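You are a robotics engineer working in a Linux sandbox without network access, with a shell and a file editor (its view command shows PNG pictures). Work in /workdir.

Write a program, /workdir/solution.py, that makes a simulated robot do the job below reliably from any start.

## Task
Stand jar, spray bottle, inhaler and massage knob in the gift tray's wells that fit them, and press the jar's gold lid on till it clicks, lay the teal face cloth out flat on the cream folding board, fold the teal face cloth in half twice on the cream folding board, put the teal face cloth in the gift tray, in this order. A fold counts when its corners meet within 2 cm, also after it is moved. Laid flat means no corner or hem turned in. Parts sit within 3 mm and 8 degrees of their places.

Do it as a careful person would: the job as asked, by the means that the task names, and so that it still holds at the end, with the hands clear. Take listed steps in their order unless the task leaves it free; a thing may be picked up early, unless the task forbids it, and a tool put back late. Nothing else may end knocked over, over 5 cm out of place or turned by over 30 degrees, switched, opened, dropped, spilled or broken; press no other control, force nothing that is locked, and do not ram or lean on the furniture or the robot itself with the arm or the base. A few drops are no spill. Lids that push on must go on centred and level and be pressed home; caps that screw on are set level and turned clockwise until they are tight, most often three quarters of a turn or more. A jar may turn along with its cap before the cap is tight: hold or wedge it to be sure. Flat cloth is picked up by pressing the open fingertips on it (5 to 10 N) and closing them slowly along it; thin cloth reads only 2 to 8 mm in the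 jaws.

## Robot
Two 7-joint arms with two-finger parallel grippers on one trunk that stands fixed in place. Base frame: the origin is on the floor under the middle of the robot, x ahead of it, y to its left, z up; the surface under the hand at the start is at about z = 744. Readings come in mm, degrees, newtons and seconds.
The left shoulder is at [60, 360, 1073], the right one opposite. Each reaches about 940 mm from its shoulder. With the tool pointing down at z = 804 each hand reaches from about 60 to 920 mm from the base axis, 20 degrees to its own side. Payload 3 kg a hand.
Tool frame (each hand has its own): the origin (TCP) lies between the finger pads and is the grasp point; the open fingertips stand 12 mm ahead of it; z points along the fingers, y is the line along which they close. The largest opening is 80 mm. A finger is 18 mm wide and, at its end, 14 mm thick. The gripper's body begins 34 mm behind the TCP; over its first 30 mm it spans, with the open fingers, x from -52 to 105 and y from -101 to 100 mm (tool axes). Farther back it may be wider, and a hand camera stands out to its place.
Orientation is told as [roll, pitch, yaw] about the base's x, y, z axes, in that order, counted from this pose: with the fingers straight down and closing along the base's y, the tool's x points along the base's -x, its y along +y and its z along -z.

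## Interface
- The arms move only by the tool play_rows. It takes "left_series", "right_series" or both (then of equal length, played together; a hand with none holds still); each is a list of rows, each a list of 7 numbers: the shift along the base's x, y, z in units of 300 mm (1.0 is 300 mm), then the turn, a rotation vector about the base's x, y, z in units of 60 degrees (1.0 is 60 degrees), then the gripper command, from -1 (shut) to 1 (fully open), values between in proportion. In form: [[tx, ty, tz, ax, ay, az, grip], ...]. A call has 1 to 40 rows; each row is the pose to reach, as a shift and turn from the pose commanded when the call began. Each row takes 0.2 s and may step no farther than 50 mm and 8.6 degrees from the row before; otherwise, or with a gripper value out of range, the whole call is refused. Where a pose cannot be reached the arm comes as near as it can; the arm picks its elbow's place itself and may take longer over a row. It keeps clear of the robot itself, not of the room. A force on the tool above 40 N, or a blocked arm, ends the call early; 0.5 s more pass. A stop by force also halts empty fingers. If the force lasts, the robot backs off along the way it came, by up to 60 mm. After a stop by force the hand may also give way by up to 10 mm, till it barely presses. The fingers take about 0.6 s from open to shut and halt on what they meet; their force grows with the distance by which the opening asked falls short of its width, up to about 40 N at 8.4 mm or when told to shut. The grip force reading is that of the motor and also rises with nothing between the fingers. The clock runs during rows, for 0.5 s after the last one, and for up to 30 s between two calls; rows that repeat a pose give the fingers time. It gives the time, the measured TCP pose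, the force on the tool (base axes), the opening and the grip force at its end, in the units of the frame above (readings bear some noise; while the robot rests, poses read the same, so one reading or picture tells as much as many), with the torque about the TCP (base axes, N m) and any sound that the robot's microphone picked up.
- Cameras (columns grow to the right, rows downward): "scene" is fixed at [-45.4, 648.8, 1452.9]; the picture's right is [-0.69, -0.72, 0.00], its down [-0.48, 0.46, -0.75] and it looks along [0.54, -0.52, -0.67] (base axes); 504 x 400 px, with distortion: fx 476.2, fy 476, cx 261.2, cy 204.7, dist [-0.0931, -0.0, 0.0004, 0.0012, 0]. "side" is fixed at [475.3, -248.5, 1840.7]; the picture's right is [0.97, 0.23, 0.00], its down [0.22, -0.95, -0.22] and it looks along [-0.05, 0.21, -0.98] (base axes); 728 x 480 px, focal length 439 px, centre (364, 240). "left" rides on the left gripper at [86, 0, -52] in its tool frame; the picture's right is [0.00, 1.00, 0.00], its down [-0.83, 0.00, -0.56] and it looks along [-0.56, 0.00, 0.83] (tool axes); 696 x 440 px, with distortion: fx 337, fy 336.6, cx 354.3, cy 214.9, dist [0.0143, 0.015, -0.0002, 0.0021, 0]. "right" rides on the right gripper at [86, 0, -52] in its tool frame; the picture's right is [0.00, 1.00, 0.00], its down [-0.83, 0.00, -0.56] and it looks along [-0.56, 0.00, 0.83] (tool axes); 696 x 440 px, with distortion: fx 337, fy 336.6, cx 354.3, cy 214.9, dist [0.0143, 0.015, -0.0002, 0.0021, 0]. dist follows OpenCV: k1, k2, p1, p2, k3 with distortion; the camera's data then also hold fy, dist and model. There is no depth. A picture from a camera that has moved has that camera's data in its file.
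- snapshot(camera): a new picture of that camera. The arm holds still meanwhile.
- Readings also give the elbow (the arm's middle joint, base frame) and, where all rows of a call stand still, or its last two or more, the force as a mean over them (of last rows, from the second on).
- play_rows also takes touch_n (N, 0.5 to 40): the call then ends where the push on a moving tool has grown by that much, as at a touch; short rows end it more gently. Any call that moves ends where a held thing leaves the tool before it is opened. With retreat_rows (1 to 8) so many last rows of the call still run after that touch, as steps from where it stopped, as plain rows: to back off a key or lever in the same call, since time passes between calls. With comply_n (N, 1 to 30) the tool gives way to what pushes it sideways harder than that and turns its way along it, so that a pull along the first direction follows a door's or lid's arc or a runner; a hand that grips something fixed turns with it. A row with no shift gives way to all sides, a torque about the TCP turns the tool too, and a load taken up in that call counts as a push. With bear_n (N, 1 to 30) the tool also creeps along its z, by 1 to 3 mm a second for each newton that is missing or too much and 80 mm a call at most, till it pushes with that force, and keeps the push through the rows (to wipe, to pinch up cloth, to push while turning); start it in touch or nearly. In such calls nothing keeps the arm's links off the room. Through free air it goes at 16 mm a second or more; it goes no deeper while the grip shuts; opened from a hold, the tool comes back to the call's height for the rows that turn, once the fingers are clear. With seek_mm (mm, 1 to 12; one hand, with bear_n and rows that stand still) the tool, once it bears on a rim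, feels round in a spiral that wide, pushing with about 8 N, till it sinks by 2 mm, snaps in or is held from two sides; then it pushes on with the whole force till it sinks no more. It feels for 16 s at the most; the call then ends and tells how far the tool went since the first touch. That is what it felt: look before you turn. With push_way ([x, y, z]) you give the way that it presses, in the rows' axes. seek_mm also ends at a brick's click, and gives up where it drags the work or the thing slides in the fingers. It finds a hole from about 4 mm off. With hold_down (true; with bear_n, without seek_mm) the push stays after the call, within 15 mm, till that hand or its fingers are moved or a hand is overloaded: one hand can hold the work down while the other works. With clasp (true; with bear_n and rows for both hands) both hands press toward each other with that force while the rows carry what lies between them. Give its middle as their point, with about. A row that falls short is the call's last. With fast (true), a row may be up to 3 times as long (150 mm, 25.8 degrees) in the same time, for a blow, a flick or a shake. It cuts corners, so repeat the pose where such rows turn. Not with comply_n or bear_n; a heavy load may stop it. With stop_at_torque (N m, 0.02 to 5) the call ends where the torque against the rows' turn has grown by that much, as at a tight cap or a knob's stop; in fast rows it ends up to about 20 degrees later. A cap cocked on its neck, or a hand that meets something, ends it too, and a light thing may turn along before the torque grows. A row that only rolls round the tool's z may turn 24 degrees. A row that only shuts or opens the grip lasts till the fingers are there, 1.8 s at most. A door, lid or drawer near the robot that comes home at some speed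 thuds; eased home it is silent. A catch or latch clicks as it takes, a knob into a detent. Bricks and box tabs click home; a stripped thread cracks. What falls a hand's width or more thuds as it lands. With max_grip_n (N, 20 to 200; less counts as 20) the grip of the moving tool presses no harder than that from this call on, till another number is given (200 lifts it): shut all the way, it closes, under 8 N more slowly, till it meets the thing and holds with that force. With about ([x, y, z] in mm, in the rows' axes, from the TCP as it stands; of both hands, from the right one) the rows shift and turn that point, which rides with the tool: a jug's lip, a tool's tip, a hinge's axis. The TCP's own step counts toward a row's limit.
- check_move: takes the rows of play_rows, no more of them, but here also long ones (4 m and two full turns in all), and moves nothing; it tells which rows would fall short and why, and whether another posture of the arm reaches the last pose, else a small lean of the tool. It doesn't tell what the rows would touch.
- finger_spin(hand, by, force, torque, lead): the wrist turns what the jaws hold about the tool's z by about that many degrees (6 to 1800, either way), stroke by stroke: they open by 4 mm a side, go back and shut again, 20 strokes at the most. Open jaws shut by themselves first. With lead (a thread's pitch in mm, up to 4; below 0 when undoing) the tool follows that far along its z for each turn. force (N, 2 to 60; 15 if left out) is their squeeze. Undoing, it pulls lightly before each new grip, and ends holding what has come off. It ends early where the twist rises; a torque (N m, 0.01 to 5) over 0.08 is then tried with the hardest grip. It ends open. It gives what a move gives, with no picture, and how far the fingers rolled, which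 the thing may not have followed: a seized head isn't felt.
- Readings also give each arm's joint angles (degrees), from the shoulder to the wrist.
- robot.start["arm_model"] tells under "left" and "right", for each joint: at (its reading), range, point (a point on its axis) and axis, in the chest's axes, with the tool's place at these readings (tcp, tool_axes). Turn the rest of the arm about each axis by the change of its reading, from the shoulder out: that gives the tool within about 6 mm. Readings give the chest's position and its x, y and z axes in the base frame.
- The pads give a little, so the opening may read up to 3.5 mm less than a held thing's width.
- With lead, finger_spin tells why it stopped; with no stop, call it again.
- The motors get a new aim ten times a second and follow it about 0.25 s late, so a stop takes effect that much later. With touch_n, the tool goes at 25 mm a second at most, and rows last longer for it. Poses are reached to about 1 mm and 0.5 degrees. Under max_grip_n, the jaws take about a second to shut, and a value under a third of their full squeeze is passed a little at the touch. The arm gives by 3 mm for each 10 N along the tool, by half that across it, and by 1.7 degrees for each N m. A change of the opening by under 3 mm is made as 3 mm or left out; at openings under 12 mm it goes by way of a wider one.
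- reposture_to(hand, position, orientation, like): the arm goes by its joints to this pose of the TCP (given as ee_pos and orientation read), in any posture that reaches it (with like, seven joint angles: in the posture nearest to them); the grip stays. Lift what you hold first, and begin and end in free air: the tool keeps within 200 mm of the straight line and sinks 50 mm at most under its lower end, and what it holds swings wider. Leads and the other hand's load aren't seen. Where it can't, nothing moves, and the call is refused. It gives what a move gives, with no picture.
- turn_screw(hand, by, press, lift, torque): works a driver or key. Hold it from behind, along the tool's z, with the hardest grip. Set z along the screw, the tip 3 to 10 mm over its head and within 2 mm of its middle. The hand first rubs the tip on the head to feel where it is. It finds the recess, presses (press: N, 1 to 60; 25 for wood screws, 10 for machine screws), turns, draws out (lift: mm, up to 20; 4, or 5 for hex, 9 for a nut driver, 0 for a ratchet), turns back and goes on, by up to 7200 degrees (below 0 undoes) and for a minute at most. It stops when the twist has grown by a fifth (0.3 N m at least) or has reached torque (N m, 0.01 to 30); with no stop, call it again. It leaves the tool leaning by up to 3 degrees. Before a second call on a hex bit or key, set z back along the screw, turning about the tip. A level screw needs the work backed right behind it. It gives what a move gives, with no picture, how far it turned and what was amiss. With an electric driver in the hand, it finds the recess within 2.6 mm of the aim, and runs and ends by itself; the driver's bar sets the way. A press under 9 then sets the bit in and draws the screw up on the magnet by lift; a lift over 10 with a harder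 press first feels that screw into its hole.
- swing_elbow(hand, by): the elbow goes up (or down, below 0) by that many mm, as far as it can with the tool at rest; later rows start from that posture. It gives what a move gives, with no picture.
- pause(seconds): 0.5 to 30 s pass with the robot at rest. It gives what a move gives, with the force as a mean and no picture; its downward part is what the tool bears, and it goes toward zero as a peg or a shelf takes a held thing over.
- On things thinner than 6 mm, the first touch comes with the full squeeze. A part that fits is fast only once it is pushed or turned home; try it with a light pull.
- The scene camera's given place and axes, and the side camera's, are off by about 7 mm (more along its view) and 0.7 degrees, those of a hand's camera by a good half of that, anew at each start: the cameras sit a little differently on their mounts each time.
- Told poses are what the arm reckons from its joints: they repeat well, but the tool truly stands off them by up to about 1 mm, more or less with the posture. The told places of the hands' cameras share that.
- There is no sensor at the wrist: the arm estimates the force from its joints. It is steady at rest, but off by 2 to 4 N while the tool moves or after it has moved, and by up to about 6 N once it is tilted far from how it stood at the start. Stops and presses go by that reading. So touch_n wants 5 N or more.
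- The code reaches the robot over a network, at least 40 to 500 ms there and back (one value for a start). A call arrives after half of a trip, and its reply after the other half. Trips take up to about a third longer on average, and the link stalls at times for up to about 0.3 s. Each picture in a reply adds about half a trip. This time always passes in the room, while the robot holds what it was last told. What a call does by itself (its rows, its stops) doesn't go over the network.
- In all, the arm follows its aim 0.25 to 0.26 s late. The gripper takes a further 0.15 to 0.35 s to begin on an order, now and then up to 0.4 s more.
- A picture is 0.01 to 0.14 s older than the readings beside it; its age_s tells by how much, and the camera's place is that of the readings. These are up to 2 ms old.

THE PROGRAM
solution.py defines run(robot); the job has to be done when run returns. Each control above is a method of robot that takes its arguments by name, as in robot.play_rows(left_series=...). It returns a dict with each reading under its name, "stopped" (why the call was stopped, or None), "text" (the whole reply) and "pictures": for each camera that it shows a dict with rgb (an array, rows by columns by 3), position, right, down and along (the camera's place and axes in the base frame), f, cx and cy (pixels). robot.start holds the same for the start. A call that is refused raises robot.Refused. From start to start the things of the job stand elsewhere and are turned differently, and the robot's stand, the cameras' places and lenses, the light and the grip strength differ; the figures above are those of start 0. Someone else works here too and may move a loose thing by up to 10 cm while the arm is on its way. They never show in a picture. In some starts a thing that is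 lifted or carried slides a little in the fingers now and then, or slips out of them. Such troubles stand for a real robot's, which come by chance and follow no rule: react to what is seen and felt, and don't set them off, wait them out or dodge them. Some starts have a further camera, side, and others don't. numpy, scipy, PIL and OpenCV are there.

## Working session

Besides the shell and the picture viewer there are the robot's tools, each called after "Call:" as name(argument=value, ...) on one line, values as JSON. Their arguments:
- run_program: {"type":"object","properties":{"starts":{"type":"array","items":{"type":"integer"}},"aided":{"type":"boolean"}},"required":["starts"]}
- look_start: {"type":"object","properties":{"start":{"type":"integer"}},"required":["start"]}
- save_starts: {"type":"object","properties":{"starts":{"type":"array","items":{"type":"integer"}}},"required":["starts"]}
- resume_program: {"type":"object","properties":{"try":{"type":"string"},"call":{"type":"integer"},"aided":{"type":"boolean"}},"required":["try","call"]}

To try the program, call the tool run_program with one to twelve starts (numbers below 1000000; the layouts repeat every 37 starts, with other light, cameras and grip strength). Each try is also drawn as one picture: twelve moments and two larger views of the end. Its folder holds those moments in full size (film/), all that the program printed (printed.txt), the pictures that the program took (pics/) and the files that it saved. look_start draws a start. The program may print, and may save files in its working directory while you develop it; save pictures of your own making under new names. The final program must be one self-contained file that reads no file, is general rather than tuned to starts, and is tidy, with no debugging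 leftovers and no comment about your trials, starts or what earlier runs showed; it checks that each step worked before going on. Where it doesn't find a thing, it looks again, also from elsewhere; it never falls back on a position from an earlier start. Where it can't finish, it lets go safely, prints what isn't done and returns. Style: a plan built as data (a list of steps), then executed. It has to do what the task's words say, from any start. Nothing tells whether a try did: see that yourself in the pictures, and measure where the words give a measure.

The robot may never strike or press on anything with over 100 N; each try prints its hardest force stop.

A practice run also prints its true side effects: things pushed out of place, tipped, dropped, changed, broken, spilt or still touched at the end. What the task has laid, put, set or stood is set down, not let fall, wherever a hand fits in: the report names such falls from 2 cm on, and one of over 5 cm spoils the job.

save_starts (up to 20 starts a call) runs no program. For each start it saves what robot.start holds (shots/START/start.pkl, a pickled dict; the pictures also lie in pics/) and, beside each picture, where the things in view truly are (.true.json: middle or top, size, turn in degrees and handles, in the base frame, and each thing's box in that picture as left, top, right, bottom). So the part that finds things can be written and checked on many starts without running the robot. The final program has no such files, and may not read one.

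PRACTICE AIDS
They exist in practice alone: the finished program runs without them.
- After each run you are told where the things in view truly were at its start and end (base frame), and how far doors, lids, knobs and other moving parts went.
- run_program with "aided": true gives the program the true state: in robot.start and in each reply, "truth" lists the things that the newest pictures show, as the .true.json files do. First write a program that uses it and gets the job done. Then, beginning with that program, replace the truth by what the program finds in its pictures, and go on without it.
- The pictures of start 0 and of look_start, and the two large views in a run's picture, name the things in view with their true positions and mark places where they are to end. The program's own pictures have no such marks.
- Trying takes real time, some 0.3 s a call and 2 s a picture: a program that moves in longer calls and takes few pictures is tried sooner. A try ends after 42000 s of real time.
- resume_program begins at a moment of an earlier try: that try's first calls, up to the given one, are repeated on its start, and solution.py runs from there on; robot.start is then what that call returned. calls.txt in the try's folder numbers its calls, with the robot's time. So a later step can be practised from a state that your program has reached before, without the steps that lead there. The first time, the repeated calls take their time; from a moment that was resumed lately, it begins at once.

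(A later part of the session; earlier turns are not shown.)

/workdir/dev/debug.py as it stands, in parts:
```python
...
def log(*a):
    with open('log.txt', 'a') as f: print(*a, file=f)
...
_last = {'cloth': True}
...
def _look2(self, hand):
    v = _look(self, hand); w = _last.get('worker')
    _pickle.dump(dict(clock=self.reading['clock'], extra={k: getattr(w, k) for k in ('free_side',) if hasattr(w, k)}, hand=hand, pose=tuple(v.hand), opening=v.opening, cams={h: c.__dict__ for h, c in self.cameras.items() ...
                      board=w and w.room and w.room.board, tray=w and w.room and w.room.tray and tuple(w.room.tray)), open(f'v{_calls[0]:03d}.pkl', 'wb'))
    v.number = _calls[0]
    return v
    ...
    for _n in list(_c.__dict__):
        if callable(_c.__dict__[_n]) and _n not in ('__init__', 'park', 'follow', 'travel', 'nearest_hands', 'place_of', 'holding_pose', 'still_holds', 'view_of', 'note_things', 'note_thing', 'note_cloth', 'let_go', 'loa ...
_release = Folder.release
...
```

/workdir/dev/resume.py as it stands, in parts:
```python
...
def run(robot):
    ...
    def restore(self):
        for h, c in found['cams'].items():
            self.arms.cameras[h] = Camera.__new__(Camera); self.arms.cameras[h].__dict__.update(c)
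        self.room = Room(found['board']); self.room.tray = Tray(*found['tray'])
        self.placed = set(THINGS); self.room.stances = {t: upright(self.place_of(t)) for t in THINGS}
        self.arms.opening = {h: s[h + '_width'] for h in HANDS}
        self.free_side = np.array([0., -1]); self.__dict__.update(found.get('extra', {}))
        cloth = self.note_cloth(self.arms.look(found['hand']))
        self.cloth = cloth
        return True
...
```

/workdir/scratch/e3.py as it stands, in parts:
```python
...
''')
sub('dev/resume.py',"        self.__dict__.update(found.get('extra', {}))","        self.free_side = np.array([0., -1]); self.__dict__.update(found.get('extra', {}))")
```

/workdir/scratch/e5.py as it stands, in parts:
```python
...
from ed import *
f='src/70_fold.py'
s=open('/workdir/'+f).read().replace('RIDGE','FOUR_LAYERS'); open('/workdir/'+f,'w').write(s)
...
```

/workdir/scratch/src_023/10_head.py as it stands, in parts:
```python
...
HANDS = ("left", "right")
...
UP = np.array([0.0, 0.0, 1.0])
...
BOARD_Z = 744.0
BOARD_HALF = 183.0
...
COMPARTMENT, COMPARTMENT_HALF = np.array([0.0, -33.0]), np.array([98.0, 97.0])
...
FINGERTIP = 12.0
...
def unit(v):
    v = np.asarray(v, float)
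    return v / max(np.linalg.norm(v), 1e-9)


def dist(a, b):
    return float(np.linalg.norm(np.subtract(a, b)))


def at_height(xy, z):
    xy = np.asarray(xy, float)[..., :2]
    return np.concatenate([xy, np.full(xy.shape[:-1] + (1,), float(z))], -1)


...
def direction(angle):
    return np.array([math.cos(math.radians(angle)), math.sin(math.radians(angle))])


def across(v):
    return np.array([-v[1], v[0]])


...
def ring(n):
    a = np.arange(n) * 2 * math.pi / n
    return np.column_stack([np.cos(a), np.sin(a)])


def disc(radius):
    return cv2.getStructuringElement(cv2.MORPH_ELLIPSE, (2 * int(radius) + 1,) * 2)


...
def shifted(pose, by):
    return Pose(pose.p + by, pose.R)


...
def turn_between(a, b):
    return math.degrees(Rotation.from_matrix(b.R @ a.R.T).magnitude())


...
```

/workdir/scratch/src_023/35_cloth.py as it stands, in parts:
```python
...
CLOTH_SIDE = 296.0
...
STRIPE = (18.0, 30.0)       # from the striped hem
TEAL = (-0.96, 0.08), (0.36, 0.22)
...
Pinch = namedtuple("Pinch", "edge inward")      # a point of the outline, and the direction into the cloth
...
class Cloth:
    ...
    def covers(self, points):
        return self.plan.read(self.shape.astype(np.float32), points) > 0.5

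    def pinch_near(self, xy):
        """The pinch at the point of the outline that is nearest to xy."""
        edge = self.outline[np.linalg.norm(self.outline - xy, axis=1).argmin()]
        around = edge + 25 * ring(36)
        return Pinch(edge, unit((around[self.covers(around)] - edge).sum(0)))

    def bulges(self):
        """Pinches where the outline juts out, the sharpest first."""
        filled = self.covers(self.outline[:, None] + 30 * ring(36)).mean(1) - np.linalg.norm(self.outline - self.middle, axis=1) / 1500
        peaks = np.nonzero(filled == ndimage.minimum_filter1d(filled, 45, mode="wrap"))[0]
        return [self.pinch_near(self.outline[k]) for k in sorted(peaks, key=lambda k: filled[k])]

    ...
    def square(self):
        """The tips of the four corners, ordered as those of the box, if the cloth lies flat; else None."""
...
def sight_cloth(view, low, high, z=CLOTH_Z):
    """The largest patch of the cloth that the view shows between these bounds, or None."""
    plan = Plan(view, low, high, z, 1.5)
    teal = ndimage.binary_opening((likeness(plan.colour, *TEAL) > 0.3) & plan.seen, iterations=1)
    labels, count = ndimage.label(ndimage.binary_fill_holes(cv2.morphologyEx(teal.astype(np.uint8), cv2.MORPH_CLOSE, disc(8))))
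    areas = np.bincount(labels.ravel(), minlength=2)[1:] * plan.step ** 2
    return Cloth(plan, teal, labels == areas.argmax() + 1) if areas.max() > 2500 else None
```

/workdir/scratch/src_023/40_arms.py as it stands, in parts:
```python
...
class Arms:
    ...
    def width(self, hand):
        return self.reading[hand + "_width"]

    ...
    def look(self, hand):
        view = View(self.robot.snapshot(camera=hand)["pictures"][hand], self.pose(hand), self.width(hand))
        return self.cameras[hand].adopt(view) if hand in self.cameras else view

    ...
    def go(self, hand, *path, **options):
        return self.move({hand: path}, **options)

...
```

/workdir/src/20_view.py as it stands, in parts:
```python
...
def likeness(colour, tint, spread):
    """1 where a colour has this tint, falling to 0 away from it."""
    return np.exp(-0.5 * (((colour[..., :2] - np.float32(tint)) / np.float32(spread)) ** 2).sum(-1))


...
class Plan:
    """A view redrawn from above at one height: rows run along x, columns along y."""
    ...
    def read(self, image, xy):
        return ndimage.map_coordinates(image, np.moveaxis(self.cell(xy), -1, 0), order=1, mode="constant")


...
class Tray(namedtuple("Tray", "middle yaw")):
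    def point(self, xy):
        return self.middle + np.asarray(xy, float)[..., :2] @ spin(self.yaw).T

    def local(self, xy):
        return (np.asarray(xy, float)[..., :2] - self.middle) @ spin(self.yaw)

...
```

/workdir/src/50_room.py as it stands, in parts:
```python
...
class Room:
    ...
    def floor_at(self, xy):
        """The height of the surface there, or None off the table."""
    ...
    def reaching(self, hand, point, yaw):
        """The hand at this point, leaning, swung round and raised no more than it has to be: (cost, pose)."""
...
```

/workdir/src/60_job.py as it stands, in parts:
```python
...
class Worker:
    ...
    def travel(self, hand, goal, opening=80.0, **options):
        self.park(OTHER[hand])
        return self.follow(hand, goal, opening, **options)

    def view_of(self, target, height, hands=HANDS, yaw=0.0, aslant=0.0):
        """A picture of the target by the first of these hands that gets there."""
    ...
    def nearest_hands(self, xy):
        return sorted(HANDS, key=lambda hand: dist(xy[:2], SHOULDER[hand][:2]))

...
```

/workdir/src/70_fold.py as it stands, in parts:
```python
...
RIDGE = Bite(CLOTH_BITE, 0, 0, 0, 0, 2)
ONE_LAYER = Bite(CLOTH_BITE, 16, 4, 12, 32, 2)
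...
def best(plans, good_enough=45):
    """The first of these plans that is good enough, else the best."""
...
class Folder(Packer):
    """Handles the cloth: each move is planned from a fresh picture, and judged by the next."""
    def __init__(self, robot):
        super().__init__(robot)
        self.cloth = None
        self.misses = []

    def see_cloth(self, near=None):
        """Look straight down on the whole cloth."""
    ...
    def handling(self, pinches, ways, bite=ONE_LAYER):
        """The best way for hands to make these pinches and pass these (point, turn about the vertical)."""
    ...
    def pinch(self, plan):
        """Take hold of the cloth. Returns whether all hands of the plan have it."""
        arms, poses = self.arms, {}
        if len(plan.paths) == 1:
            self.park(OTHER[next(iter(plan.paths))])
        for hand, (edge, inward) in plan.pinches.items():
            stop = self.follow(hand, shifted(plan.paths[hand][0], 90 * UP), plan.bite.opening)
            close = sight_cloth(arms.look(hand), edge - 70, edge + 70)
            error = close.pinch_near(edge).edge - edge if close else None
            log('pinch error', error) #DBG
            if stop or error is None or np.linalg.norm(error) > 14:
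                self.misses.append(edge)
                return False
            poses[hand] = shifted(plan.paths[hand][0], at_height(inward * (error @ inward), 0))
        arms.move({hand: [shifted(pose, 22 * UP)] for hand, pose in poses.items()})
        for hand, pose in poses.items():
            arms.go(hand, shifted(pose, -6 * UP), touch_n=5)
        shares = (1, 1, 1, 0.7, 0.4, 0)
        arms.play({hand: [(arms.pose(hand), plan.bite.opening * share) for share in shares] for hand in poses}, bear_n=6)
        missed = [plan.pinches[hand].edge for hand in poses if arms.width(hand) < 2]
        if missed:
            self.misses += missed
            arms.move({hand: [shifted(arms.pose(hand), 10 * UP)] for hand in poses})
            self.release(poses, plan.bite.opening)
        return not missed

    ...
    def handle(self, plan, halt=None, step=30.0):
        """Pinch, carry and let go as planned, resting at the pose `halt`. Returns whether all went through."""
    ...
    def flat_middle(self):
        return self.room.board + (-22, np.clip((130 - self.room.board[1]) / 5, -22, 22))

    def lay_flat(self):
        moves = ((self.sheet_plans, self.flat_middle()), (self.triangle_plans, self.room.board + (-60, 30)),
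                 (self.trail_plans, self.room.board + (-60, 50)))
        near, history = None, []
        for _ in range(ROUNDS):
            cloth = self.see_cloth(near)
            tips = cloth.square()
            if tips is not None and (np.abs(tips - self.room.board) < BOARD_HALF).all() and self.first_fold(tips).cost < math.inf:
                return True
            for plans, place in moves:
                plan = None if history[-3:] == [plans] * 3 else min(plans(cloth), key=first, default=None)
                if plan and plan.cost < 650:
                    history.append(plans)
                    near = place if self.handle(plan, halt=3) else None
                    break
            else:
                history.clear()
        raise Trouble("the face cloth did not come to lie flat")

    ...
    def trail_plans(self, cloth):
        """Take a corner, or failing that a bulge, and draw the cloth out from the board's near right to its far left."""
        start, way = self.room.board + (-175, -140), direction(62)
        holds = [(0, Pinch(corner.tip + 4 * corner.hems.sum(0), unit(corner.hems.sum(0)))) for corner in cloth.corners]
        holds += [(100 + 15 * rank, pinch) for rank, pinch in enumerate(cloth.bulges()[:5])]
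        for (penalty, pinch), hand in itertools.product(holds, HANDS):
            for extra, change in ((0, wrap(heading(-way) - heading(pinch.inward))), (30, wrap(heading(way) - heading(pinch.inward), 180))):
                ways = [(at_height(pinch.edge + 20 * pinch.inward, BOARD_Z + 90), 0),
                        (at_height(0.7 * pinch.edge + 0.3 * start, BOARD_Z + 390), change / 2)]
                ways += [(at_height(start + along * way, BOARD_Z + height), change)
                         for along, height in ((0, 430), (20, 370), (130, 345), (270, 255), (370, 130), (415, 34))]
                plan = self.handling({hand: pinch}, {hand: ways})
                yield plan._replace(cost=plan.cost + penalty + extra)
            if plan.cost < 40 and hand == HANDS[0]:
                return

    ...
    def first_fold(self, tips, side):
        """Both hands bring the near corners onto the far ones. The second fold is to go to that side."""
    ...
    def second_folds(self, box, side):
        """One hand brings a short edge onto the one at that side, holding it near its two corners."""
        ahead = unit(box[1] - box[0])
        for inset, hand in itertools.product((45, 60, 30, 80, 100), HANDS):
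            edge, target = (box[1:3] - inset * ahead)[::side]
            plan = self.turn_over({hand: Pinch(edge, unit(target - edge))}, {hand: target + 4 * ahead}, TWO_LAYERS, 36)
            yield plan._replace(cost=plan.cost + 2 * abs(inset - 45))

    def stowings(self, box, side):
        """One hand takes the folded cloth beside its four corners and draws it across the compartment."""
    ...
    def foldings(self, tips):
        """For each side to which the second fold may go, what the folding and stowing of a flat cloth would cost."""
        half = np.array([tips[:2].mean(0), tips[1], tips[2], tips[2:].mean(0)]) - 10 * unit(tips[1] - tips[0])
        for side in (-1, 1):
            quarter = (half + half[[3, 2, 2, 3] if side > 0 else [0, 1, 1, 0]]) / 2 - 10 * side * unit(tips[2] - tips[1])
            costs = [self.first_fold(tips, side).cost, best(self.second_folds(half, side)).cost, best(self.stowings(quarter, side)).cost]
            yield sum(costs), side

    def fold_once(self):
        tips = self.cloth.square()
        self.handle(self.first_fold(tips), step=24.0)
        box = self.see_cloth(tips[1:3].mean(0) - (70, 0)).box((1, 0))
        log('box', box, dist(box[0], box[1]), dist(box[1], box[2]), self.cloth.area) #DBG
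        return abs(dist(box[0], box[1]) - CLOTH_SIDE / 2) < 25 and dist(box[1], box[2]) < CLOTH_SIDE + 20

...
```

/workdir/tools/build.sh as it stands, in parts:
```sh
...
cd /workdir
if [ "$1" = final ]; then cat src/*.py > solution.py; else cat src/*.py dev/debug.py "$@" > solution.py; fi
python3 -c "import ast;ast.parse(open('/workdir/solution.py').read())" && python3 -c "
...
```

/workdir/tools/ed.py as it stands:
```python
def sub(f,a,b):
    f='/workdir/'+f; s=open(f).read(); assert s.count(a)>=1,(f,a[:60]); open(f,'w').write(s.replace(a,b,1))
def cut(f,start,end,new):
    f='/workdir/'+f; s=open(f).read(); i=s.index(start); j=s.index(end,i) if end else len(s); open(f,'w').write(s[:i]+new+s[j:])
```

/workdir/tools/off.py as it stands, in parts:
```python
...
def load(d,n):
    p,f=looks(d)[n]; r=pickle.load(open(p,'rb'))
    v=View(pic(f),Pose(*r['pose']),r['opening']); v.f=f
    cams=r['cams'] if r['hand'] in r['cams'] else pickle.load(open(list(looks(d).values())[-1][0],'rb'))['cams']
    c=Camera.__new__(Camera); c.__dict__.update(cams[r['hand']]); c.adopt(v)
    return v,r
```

View /workdir/scratch/m.png

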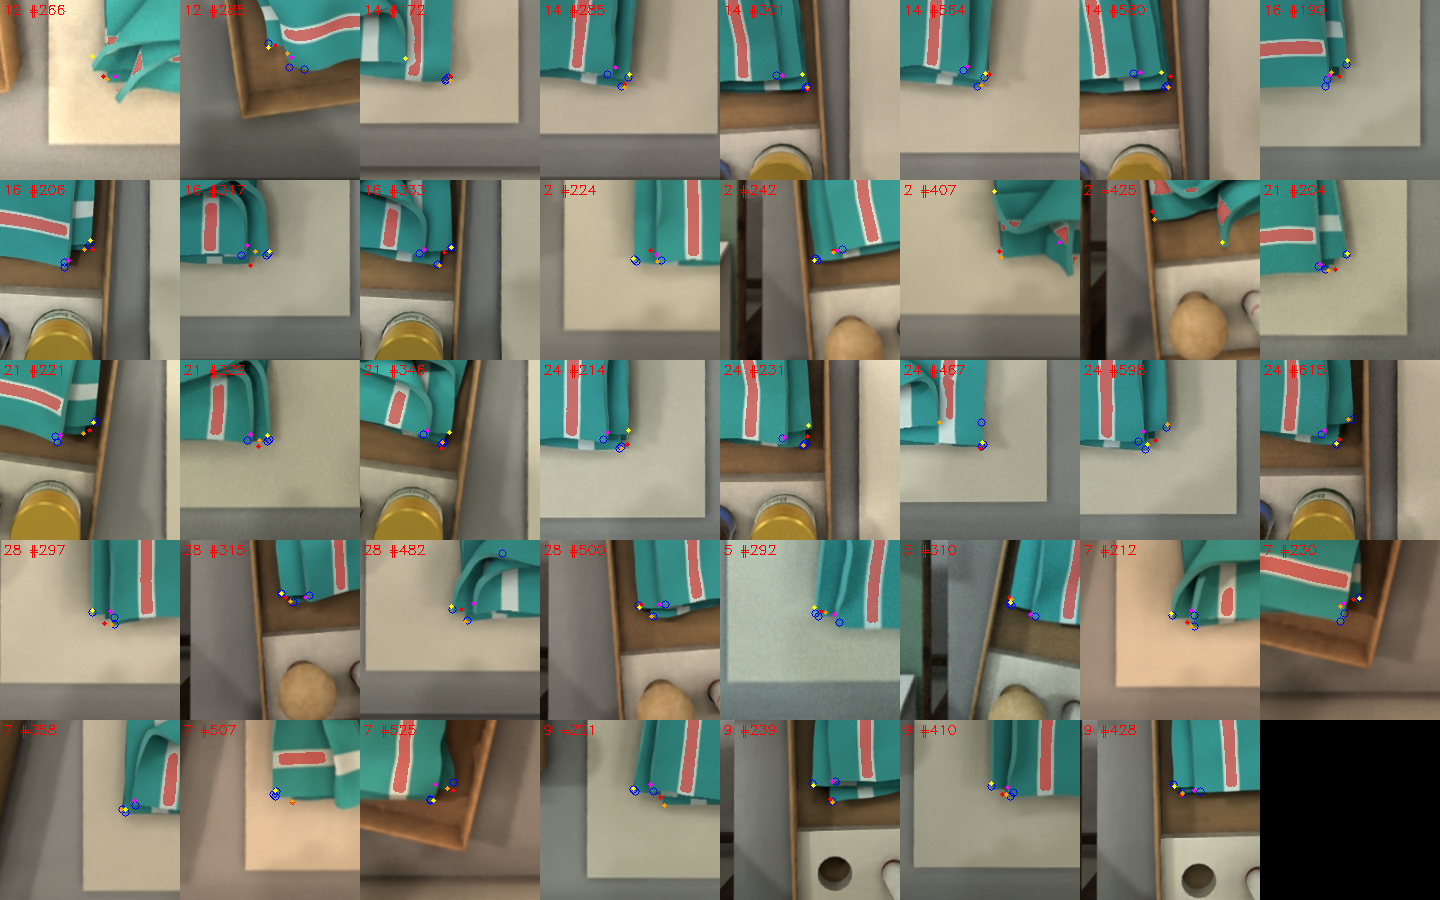

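```bash
cd /workdir; python3 - <<'E'
import sys; sys.path.insert(0,'tools')
from ed import *
f='src/35_cloth.py'
s=open(f).read()
s+='''

def corner_spread(view, box, corner, z):
    """How far apart the layers' tips lie at this corner of a folded cloth's box; infinite if they don't lie orderly.

    The outline shows the tips that stick out, and the end of the stripe that of the top layer.
    """
    tip = box[corner]
    outward = np.array([unit(tip - box[corner - 1]), unit(tip - box[(corner + 1) % 4])])
    plan = Plan(view, tip - 150, tip + 150, z, 0.75)
    near = (((tip - plan.grid) @ outward.T < (95, 95)) & ((tip - plan.grid) @ outward.T > -15)).all(-1)
    teal = ndimage.binary_opening((likeness(plan.colour, *TEAL) > 0.3) & plan.seen, iterations=2)
    if (teal & near).sum() < 4000:
        return math.inf
    level = plan.colour[..., 2]
    pale = (cv2.morphologyEx(teal.astype(np.uint8), cv2.MORPH_CLOSE, disc(13)) > 0) & (level > np.median(level[teal]) + 0.3)
    even = ndimage.gaussian_gradient_magnitude(level, 1.0) < 0.022
    labels, count = ndimage.label(ndimage.binary_opening(pale & even & near & ~teal, iterations=2))
    if not count:
        return math.inf
    stripe = plan.grid[labels == np.bincount(labels.ravel())[1:].argmax() + 1]
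    along = np.linalg.svd(stripe - stripe.mean(0), full_matrices=False)[2][0]
    along, aside = sorted((way * np.sign(way @ outward.sum(0)) for way in (along, across(along))), key=lambda way: -abs(way @ along))
    reach = stripe @ along
    tips = [stripe[reach > reach.max() - 8].mean(0) + 3.5 * along + (np.mean(STRIPE) + 3) * aside]
    tips += [max(plan.grid[teal & near], key=lambda point: point @ way) for way in (direction(25) @ outward, direction(65) @ outward)]
    log('tips', np.ptp(reach), *tips) #DBG
    return max(dist(a, b) for a, b in itertools.combinations(tips, 2))
'''
open(f,'w').write(s)
f='src/70_fold.py'
sub(f,"np.clip((130 - self.room.board[1]) / 5, -22, 22)","np.clip((170 - self.room.board[1]) / 4, -22, 22)")
sub(f,'''            if tips is not None and (np.abs(tips - self.room.board) < BOARD_HALF).all() and self.first_fold(tips).cost < math.inf:
                return True
''','''            if tips is not None and (np.abs(tips - self.room.board) < BOARD_HALF).all():
                cost, self.side = min(self.foldings(tips))
                if cost < math.inf:
                    return True
''')
sub(f,'''        self.misses = []
''','''        self.misses = []
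        self.side = None        # where the second fold leaves the corners: 1 at the left, -1 at the right
''')
sub(f,'''            close = sight_cloth(arms.look(hand), edge - 70, edge + 70)
            error = close.pinch_near(edge).edge - edge if close else None
            log('pinch error', error) #DBG
            if stop or error is None or np.linalg.norm(error) > 14:
                self.misses.append(edge)
                return False
            poses[hand] = shifted(plan.paths[hand][0], at_height(inward * (error @ inward), 0))
''','''            close = sight_cloth(arms.look(hand), edge - 70, edge + 70)
            found = close and (edge if plan.bite is RIDGE and close.covers(edge[None]) else close.pinch_near(edge).edge)
            log('pinch error', close and found - edge) #DBG
            if stop or close is None or dist(found, edge) > 14:
                self.misses.append(edge)
                return False
            poses[hand] = shifted(plan.paths[hand][0], at_height(inward * ((found - edge) @ inward), 0))
''')
sub(f,'''        shares = (1, 1, 1, 0.7, 0.4, 0)
''','''        shares = (1, 1, 1, 0.7, 0.4, 0, 0)
''')
sub(f,"if arms.width(hand) < 2]","if arms.width(hand) < plan.bite.least]")
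sub(f,'''        holds = [(0, Pinch(corner.tip + 4 * corner.hems.sum(0), unit(corner.hems.sum(0)))) for corner in cloth.corners]
        holds += [(100 + 15 * rank, pinch) for rank, pinch in enumerate(cloth.bulges()[:5])]
        for (penalty, pinch), hand in itertools.product(holds, HANDS):
''','''        holds = [(0, Pinch(corner.tip + 4 * corner.hems.sum(0), unit(corner.hems.sum(0))), ONE_LAYER) for corner in cloth.corners]
        holds += [(100 + 15 * rank, pinch, ONE_LAYER) for rank, pinch in enumerate(cloth.bulges()[:5])]
        holds += [(300, Pinch(cloth.middle + 30 * way, -way), RIDGE) for way in ring(8)]
        for (penalty, pinch, bite), hand in itertools.product(holds, HANDS):
''')
sub(f,"plan = self.handling({hand: pinch}, {hand: ways})\n","plan = self.handling({hand: pinch}, {hand: ways}, bite)\n")
sub(f,'''"""Take a corner, or failing that a bulge, and draw the cloth out from the board's near right to its far left."""''','''"""Take a corner, a bulge or any of the cloth, and draw it out from the board's near right to its far left."""''')
cut(f,"    def fold_once(self):",None,'''    def pat(self, point, stroke=(0, 0)):
        """Press the folded cloth down at this point with shut fingers."""
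        arms, room = self.arms, self.room
        spot = at_height(point, room.floor_at(point) + 14 + FINGERTIP)
        cost, pose, hand = min(((*room.reaching(hand, spot, yaw), hand) for hand in HANDS for yaw in range(-160, 161, 40)), key=lambda way: way[0] + dist(arms.pose(way[2]).p, spot) / 30 + turn_between(arms.pose(way[2]), way[1]) / 20)
        if cost < math.inf and not self.travel(hand, shifted(pose, 45 * UP), 0.0):
            arms.go(hand, shifted(pose, -20 * UP), touch_n=6)
            if any(stroke):
                arms.go(hand, shifted(arms.pose(hand), at_height(stroke, 0)), step=6.0, bear_n=3)
            arms.go(hand, shifted(pose, 60 * UP), step=20.0)

    def spread_at(self, box, corner):
        """Look straight down on a corner of the folded cloth: how far apart do its layers' tips lie?"""
        tip = at_height(box[corner], BOARD_Z + 14)
        return corner_spread(self.view_of(tip, 210, self.nearest_hands(tip)), box, corner, tip[2])

    def fold_once(self):
        tips = self.cloth.square()
        self.handle(self.first_fold(tips, self.side), step=24.0)
        box = self.see_cloth(tips[1:3].mean(0) - (70, 0)).box((1, 0))
        log('box', box, dist(box[0], box[1]), dist(box[1], box[2]), self.cloth.area) #DBG
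        return abs(dist(box[0], box[1]) - CLOTH_SIDE / 2) < 25 and dist(box[1], box[2]) < CLOTH_SIDE + 20 \\
            and max(self.spread_at(box, corner) for corner in (1, 2)) < 22

    def fold_again(self):
        for _ in range(3):
            plan = best(self.second_folds(self.cloth.box((1, 0)), self.side))
            done = self.handle(plan, step=24.0)
            box = self.see_cloth(self.cloth.middle + done * self.side * np.array([0, CLOTH_SIDE / 4])).box((1, 0))
            log('box', box, dist(box[0], box[1]), dist(box[1], box[2]), self.cloth.area) #DBG
            if done:
                self.corner = 1 + (self.side > 0)
                return max(dist(box[0], box[1]), dist(box[1], box[2])) < CLOTH_SIDE / 2 + 35 and self.spread_at(box, self.corner) < 25
        return False

    def stow(self):
        for _ in range(3):
            plan = best(self.stowings(self.cloth.box((1, 0)), self.side))
            done = self.handle(plan, halt=4, step=24.0)
            box = self.see_cloth(self.room.tray.point(COMPARTMENT) if done else None).box((1, 0))
            log('box', self.room.tray.local(box) - COMPARTMENT, dist(box[0], box[1]), dist(box[1], box[2]), self.cloth.area) #DBG
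            if done:
                path, = plan.paths.values()
                self.corner = np.linalg.norm(box - path[-1].p[:2], axis=1).argmin()
                return self.spread_at(box, self.corner) < 25
        return False
''')
sub('dev/debug.py',"'first_fold', ","'first_fold', 'foldings', 'stowings', 'hiding', 'at_place', ")
sub('dev/debug.py',"('free_side',)","('side',)")
sub('dev/resume.py',"self.free_side = np.array([0., -1])","self.side = -1")
E
cat > dev/pat.py <<'E'

_f2, _st = Folder.fold_again, Folder.stow
def _pats(self):
    box = self.cloth.box((1, 0)); k = self.corner; tip = box[k]
    out = np.array([unit(tip - box[k - 1]), unit(tip - box[(k + 1) % 4])])
    (edge, inward), = _last['plan'].pinches.values()
    j = np.abs(out @ (_last['plan'].paths and list(_last['plan'].paths.values())[0][-1].R[:2, 1])).argmax()
    log('meas before')
    self.pat(tip - 20 * out[j] - 40 * out[1 - j]); self.spread_at(box, k); log('meas pat arch')
    self.pat(tip - 20 * out[j] - 20 * out[1 - j]); self.spread_at(box, k); log('meas pat corner')
    self.pat(tip - 50 * out[j] - 50 * out[1 - j], 12 * out.sum(0) * .7); self.spread_at(box, k); log('meas stroke')
    self.see_cloth()
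_handle = Folder.handle
def _handle2(self, plan, **k): _last['plan'] = plan; return _handle(self, plan, **k)
Folder.handle = _handle2
def _f2b(self): _f2(self); _pats(self); return True
def _stb(self): _st(self); _pats(self); return True
PLAN = [s._replace(action={_f2: _f2b, _st: _stb}.get(s.action, s.action)) for s in PLAN]
E
tools/build.sh dev/pat.py dev/resume.py
```

```text
2193 solution.py
```

Call:
resume_program(try="014_start0", call=160, aided=true)

```text
start 0: the program ran to its end; ended at 532 s after 109 calls; force stops 0; side effects: none; picture: runs/024_start0/film.png
truly, at the start (base frame, mm): brown gift tray middle [522.0, -301.0, 755.0], turned 99.0 degrees; green balm jar middle [542.0, 438.0, 759.0], turned -14.0 degrees; sealed spray bottle middle [637.0, 462.0, 779.0], turned -94.0 degrees; white inhaler stick middle [687.0, 348.0, 773.0], turned -50.0 degrees; wooden massage knob middle [452.0, 235.0, 769.0], turned -108.0 degrees; gold lid middle [593.0, 276.0, 748.0], turned -10.0 degrees; teal face cloth middle [394.0, 374.0, 762.0], its own corners [[477.0, 422.0, 753.0], [417.0, 305.0, 743.0], [395.0, 250.0, 743.0], [434.0, 507.0, 743.0]], 28% lying open; cream folding board top [522.0, 25.0, 744.0], turned -90.0 degrees; gift tray top [554.0, -296.0, 744.0], turned 99.0 degrees; open bottle of rub middle [235.0, 636.0, 771.0], turned 51.0 degrees
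truly, at the end (base frame, mm): brown gift tray middle [523.0, -303.0, 755.0], turned 99.0 degrees; green balm jar middle [437.0, -388.0, 763.0], turned -124.0 degrees; sealed spray bottle middle [428.0, -335.0, 783.0], turned -163.0 degrees; white inhaler stick middle [422.0, -290.0, 777.0], turned -110.0 degrees; wooden massage knob middle [415.0, -246.0, 773.0], turned -167.0 degrees; gold lid middle [437.0, -388.0, 782.0], turned -59.0 degrees; teal face cloth middle [561.0, -305.0, 761.0], its own corners [[648.0, -342.0, 767.0], [649.0, -348.0, 747.0], [648.0, -351.0, 753.0], [646.0, -354.0, 759.0]], 23% lying open; cream folding board top [522.0, 25.0, 744.0], turned -90.0 degrees; gift tray top [555.0, -297.0, 744.0], turned 99.0 degrees; blue spray box middle [375.0, -535.0, 781.0], turned 0.0 degrees; purple roll-on box middle [379.0, -603.0, 781.0], turned 0.0 degrees; open bottle of rub middle [235.0, 636.0, 771.0], turned 51.0 degrees; yellow balm box middle [375.0, -671.0, 781.0], turned 0.0 degrees; open bottle of rub middle [175.0, 636.0, 771.0], turned 4.0 degrees; small blue tray middle [175.0, 665.0, 747.0], turned -90.0 degrees; open bottle of rub middle [115.0, 636.0, 771.0], turned -43.0 degrees
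```

```bash
cd /workdir; grep -E "look|^meas|^< spread|^tips|^box|^> (fold|stow|pat|handle)|^< (fold|pinch)|Trace|Error" runs/024_start0/log.txt | sed 's/\.0//g' | cut -c1-190
```

```text
#1 look left ([[661, 191, 751], [651, -101, 753], [356, -95, 752], [368, 203, 747]], 1, 754)
#3 look left ([[661, 191, 751], [651, -101, 753], [356, -95, 752], [368, 203, 747]], 1, 754)
> fold_once
> handle H(163,l[366.  188.2]-2 r[356.6 -79.9]-1 n6)
#5 look left ([[661, 191, 751], [651, -101, 753], [356, -95, 752], [368, 203, 747]], 1, 754)
#7 look right ([[661, 191, 751], [651, -101, 753], [356, -95, 752], [368, 203, 747]], 1, 754)
< pinch True
#13 look left ([[653, 193, 751], [644, -104, 753], [615, -106, 759], [626, 185, 759]], 0.51, 774)
#14 look right ([[653, 193, 751], [643, -104, 753], [615, -107, 759], [626, 185, 759]], 0.52, 774)
#24 look left ([[652, 193, 751], [643, -105, 753], [640, -108, 759], [647, 183, 765]], 0.52, 765)
box [[ 494.9 -105.8]
#27 look right ([[652, 193, 751], [643, -105, 753], [640, -108, 759], [647, 183, 765]], 0.52, 765)
tips 84.25528169689699 [ 635.8 -106.9] [ 640.4 -104.4] [ 638.2 -106.6]
< spread_at 5.30
#30 look left ([[652, 193, 751], [643, -105, 753], [640, -108, 759], [647, 183, 765]], 0.52, 765)
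tips 86653917540102 [646.1 184.4] [645.3 192.6] [647.5 190.4]
< spread_at 8.26
< fold_once True
> fold_again
> handle H(85,l[608.6 195.5]-92 n6)
#32 look left ([[652, 193, 751], [643, -105, 753], [640, -108, 759], [647, 183, 765]], 0.52, 765)
< pinch True
#37 look left ([[641, -47, 779], [647, -98, 751], [644, -102, 757], [633, -76, 793]], 0.26, 793)
#42 look left ([[647, -92, 769], [647, -98, 748], [645, -101, 753], [641, -103, 758]], 0.26, 780)
box [[ 496.   -94.2]
#45 look right ([[647, -92, 769], [647, -98, 748], [645, -101, 753], [641, -103, 758]], 0.26, 780)
tips 88.88829414620193 [647.1 -89.3] [652.  -88.8] [ 641.5 -101.5]
< spread_at 16.52
< fold_again True
meas before
> pat [611.9 -81.9]
#51 look right ([[647, -92, 769], [647, -98, 748], [645, -101, 753], [642, -103, 758]], 0.26, 779)
tips 88.14111195668534 [647.2 -89.9] [652.8 -88.8] [ 642.3 -102.3]
< spread_at 17.10
meas pat arch
> pat [631.9 -83.2]
#57 look right ([[648, -93, 769], [647, -99, 747], [645, -102, 753], [642, -104, 758]], 0.27, 779)
tips 89.66844553120893 [648.5 -90.1] [653.5 -89.5] [ 642.3 -102.3]
< spread_at 170
meas pat corner
> pat [604.  -51.3] [ 7.8 -8.9]
#64 look right ([[656, -100, 769], [655, -106, 748], [653, -109, 753], [650, -111, 758]], 0.27, 779)
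tips 98.64291085286823 [656.  -97.5] [661.8 -97. ] [ 649.  -109.8]
< spread_at 183
meas stroke
#67 look left ([[656, -100, 769], [655, -106, 748], [653, -109, 753], [650, -111, 758]], 0.27, 779)
> stow
> handle H(85,r[ 633.7 -111.7]87 n9)
#70 look right ([[656, -100, 769], [655, -106, 748], [653, -109, 753], [650, -111, 758]], 0.27, 779)
< pinch True
#77 look right ([[627, -317, 804], [626, -333, 763], [627, -331, 776], [627, -331, 785]], 0.2, 804)
#83 look left ([[638, -336, 768], [638, -345, 747], [637, -347, 753], [635, -350, 758]], 0.23, 785)
box [[-93.8  70. ]
#86 look right ([[638, -336, 768], [638, -345, 747], [637, -347, 753], [635, -350, 758]], 0.23, 785)
tips 62.129151079601286 [ 637.9 -334.2] [ 642.4 -332.7] [ 634.9 -349.2]
< spread_at 18.12
meas before
> pat [ 617.5 -348.4]
#92 look right ([[640, -336, 766], [640, -344, 747], [639, -346, 753], [636, -350, 758]], 0.23, 785)
tips 63.216243455306426 [ 638.4 -334.1] [ 643.1 -331.9] [ 634.9 -349.2]
< spread_at 19.12
meas pat arch
> pat [ 636.9 -343.6]
#98 look right ([[640, -336, 766], [640, -344, 747], [639, -346, 752], [637, -350, 758]], 0.23, 785)
tips 62.26759827090342 [ 638.7 -335.5] [ 643.9 -333.4] [ 636.4 -349.2]
< spread_at 17.44
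meas pat corner
> pat [ 600.5 -321.7] [10.2 -6.1]
#105 look right ([[648, -342, 767], [649, -348, 747], [648, -351, 753], [646, -354, 759]], 0.23, 784)
tips 73.43129537674531 [ 647.6 -341.2] [ 652.9 -339.4] [ 645.4 -353.7]
< spread_at 16.10
meas stroke
#108 look left ([[648, -342, 767], [649, -348, 747], [648, -351, 753], [646, -354, 759]], 0.23, 784)
```

```bash
cd /workdir; cat > scratch/t53.py <<'E'
import sys,glob,pickle,os,numpy as np,re
np.set_printoptions(precision=0,suppress=True)
for d in sorted(glob.glob('/workdir/runs/0*')):
    last={}; out=[]
    for f in sorted(glob.glob(d+'/v*.pkl'),key=lambda f:int(os.path.basename(f)[1:-4])):
        r=pickle.load(open(f,'rb')); n=int(os.path.basename(f)[1:-4])
        T={t['name']:t for t in r.get('truth') or []}
        B=r.get('board')
        for name in ('brown gift tray','green balm jar','sealed spray bottle','white inhaler stick','wooden massage knob','gold lid','teal face cloth'):
            if name not in T: continue
            c=np.array(T[name]['centre'])
            if name in last:
                m,p=last[name]; dd=np.linalg.norm(c[:2]-p[:2])
                if name=='brown gift tray' and dd>8: out.append(f'TRAY #{m}-{n} {c[:2]-p[:2]}')
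                elif name!='brown gift tray' and name!='teal face cloth' and 10<dd<125 and abs(c[2]-p[2])<1.5 and c[2]<790: out.append(f'{name.split()[-1]} #{m}-{n} {c[:2]-p[:2]}')
                elif name=='teal face cloth' and n<110 and dd>10: out.append(f'cloth #{m}-{n} {c[:2]-p[:2]}')
            last[name]=(n,c)
    if out: print(os.path.basename(d),'; '.join(out[:6]))
E
python3 scratch/t53.py | cut -c1-220
```

```text
013_start0 cloth #95-102 [ 110. -213.]
013_start17 TRAY #108-113 [-110.   43.]; stick #108-113 [-105.   57.]; knob #108-113 [-100.   57.]
013_start34 jar #21-27 [  1. -11.]
018_start0 cloth #7-13 [64. -3.]; cloth #26-31 [  2. -62.]; cloth #39-46 [ -18. -249.]; cloth #46-52 [  2. -13.]
019_start0 cloth #10-12 [ -19. -272.]
020_start0 cloth #4-8 [ 9. -8.]; cloth #8-11 [-102. -207.]; cloth #11-14 [ 74. -55.]; cloth #14-16 [-13.  10.]
021_start0 cloth #4-8 [  5. -11.]; cloth #8-11 [-124. -220.]; cloth #11-13 [101. -56.]
022_start0 cloth #4-8 [  5. -12.]; cloth #8-11 [-125. -217.]; cloth #11-13 [102. -58.]
023_start14 jar #15-17 [-55.  31.]; jar #17-19 [-30.  17.]
023_start16 lid #79-81 [10. 55.]
024_start0 cloth #7-13 [68. -5.]; cloth #32-37 [  5. -64.]; cloth #57-64 [ 8. -7.]; cloth #70-77 [ -31. -275.]
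```

```bash
cd /workdir; grep -nE "^#(10[5-9]|11[0-4]) " -A1 runs/013_start17/log.txt | cut -c1-260 | head -30; cat runs/013_start17/printed.txt | tail -3 | cut -c1-300; ls runs/013_start17; ls -d runs/0* | wc -l;  ls runs/0*/v010.pkl | wc -l
```

```text
209:#105 [185.7 +4s] 1  L [699.2, 278.4, 764.5] [0.1, -10.1, -10.1] w43.3 g24.4 F[-0.7, 0.2, -0.4] 
210:#106 look left ([[615.0, 704.0, 743.0], [548.0, 578.0, 743.0], [503.0, 628.0, 796.0], [538.0, 750.0, 751.0]], 0.24, 816.0)
211-< take True
--
214:#107 [189.1 +11s] 12  L [768.5, -0.9, 854.6] [-0.1, -10.1, 40.1] w43.3 g24.1 F[-0.1, 2.0, 0.2] 
215:#108 look left ([[615.0, 704.0, 743.0], [548.0, 578.0, 743.0], [503.0, 628.0, 796.0], [538.0, 750.0, 751.0]], 0.24, 816.0)
216-inhand gold lid [ 3.2 -0.5 20.2] [ 4.4 -0.9 18.1] -1.3 0.78 0.97
--
219:#109 [190.6 +4s] 3  L [772.6, 1.0, 808.0] [-0.2, -10.2, 40.0] w43.3 g24.3 F[0.2, 0.3, 0.9] 
220:#110 [191.8 +5s] 1 {'touch_n': 6} L [773.4, 0.6, 806.2] [-0.2, -10.2, 40.0] w43.6 g23.8 F[0.7, 1.1, 0.8] stopped in row 1 (left hand): the force on the tool changed by as much as was asked; the commanded pose now lies on the row's line, as far along as the
221:#111 [193.6 +10s] 6 {'bear_n': 12, 'push_way': [0, 0, -1]} L [774.4, 0.9, 805.4] [-0.5, -10.3, 40.1] w43.6 g23.9 F[0.5, 1.3, 11.4] 
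222-lid [ 1.7 -0.6 10.9]
--
226:#112 [197.1 +21s] 14  L [490.1, 156.2, 782.4] [0.3, -9.9, -29.8] w44.0 g21.2 F[0.2, 0.6, 0.2] 
227:#113 look left ([[615.0, 704.0, 743.0], [548.0, 578.0, 743.0], [503.0, 628.0, 796.0], [538.0, 750.0, 751.0]], 0.24, 816.0)
228-inhand gold lid [ 3.2 -0.5 20.2] [-1.7 -0.2 20.5] 1.6 0.35 0.73
229:#114 [198.3 +4s] 2  L [487.2, 157.7, 788.5] [0.0, -11.6, -30.2] w44.0 g22.2 F[0.5, 0.2, -0.4] 
230-#115 look left ([[615.0, 704.0, 743.0], [548.0, 578.0, 743.0], [503.0, 628.0, 796.0], [538.0, 750.0, 751.0]], 0.24, 816.0)
TROUBLE the gold lid did not get to its place
Stopped: the face cloth did not come to lie flat. Not done: lay the face cloth out flat on the board; fold the face cloth in half; fold it in half again; put it in the gift tray
calls.txt
film
film.png
log.txt
pics
printed.txt
solution.py
v002.pkl
v003.pkl
v006.pkl
v008.pkl
v011.pkl
v013.pkl
v015.pkl
v017.pkl
v021.pkl
v023.pkl
v025.pkl
v031.pkl
v033.pkl
v037.pkl
v039.pkl
v044.pkl
v046.pkl
v050.pkl
v052.pkl
v060.pkl
v064.pkl
v066.pkl
v071.pkl
v075.pkl
v079.pkl
v081.pkl
v086.pkl
v088.pkl
v092.pkl
v094.pkl
v100.pkl
v102.pkl
v106.pkl
v108.pkl
v113.pkl
v115.pkl
v123.pkl
v127.pkl
v129.pkl
v131.pkl
v133.pkl
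v139.pkl
v143.pkl
v145.pkl
v147.pkl
v149.pkl
v155.pkl
v159.pkl
v161.pkl
v163.pkl
v165.pkl
v167.pkl
v173.pkl
v177.pkl
v179.pkl
v181.pkl
v183.pkl
v185.pkl
v191.pkl
v195.pkl
v197.pkl
v199.pkl
v201.pkl
v203.pkl
v209.pkl
v213.pkl
v215.pkl
v217.pkl
v219.pkl
v225.pkl
v229.pkl
v231.pkl
v233.pkl
v235.pkl
v237.pkl
v243.pkl
v247.pkl
v249.pkl
v251.pkl
v253.pkl
v259.pkl
v263.pkl
v265.pkl
v267.pkl
v269.pkl
v275.pkl
v279.pkl
v281.pkl
v283.pkl
v285.pkl
v293.pkl
v295.pkl
v302.pkl
v307.pkl
v309.pkl
v311.pkl
v318.pkl
v323.pkl
v325.pkl
v328.pkl
v333.pkl
v335.pkl
v337.pkl
v345.pkl
v346.pkl
v354.pkl
v356.pkl
v358.pkl
v360.pkl
v368.pkl
v369.pkl
v376.pkl
v378.pkl
v380.pkl
v386.pkl
v387.pkl
v394.pkl
v396.pkl
v403.pkl
61
1
```

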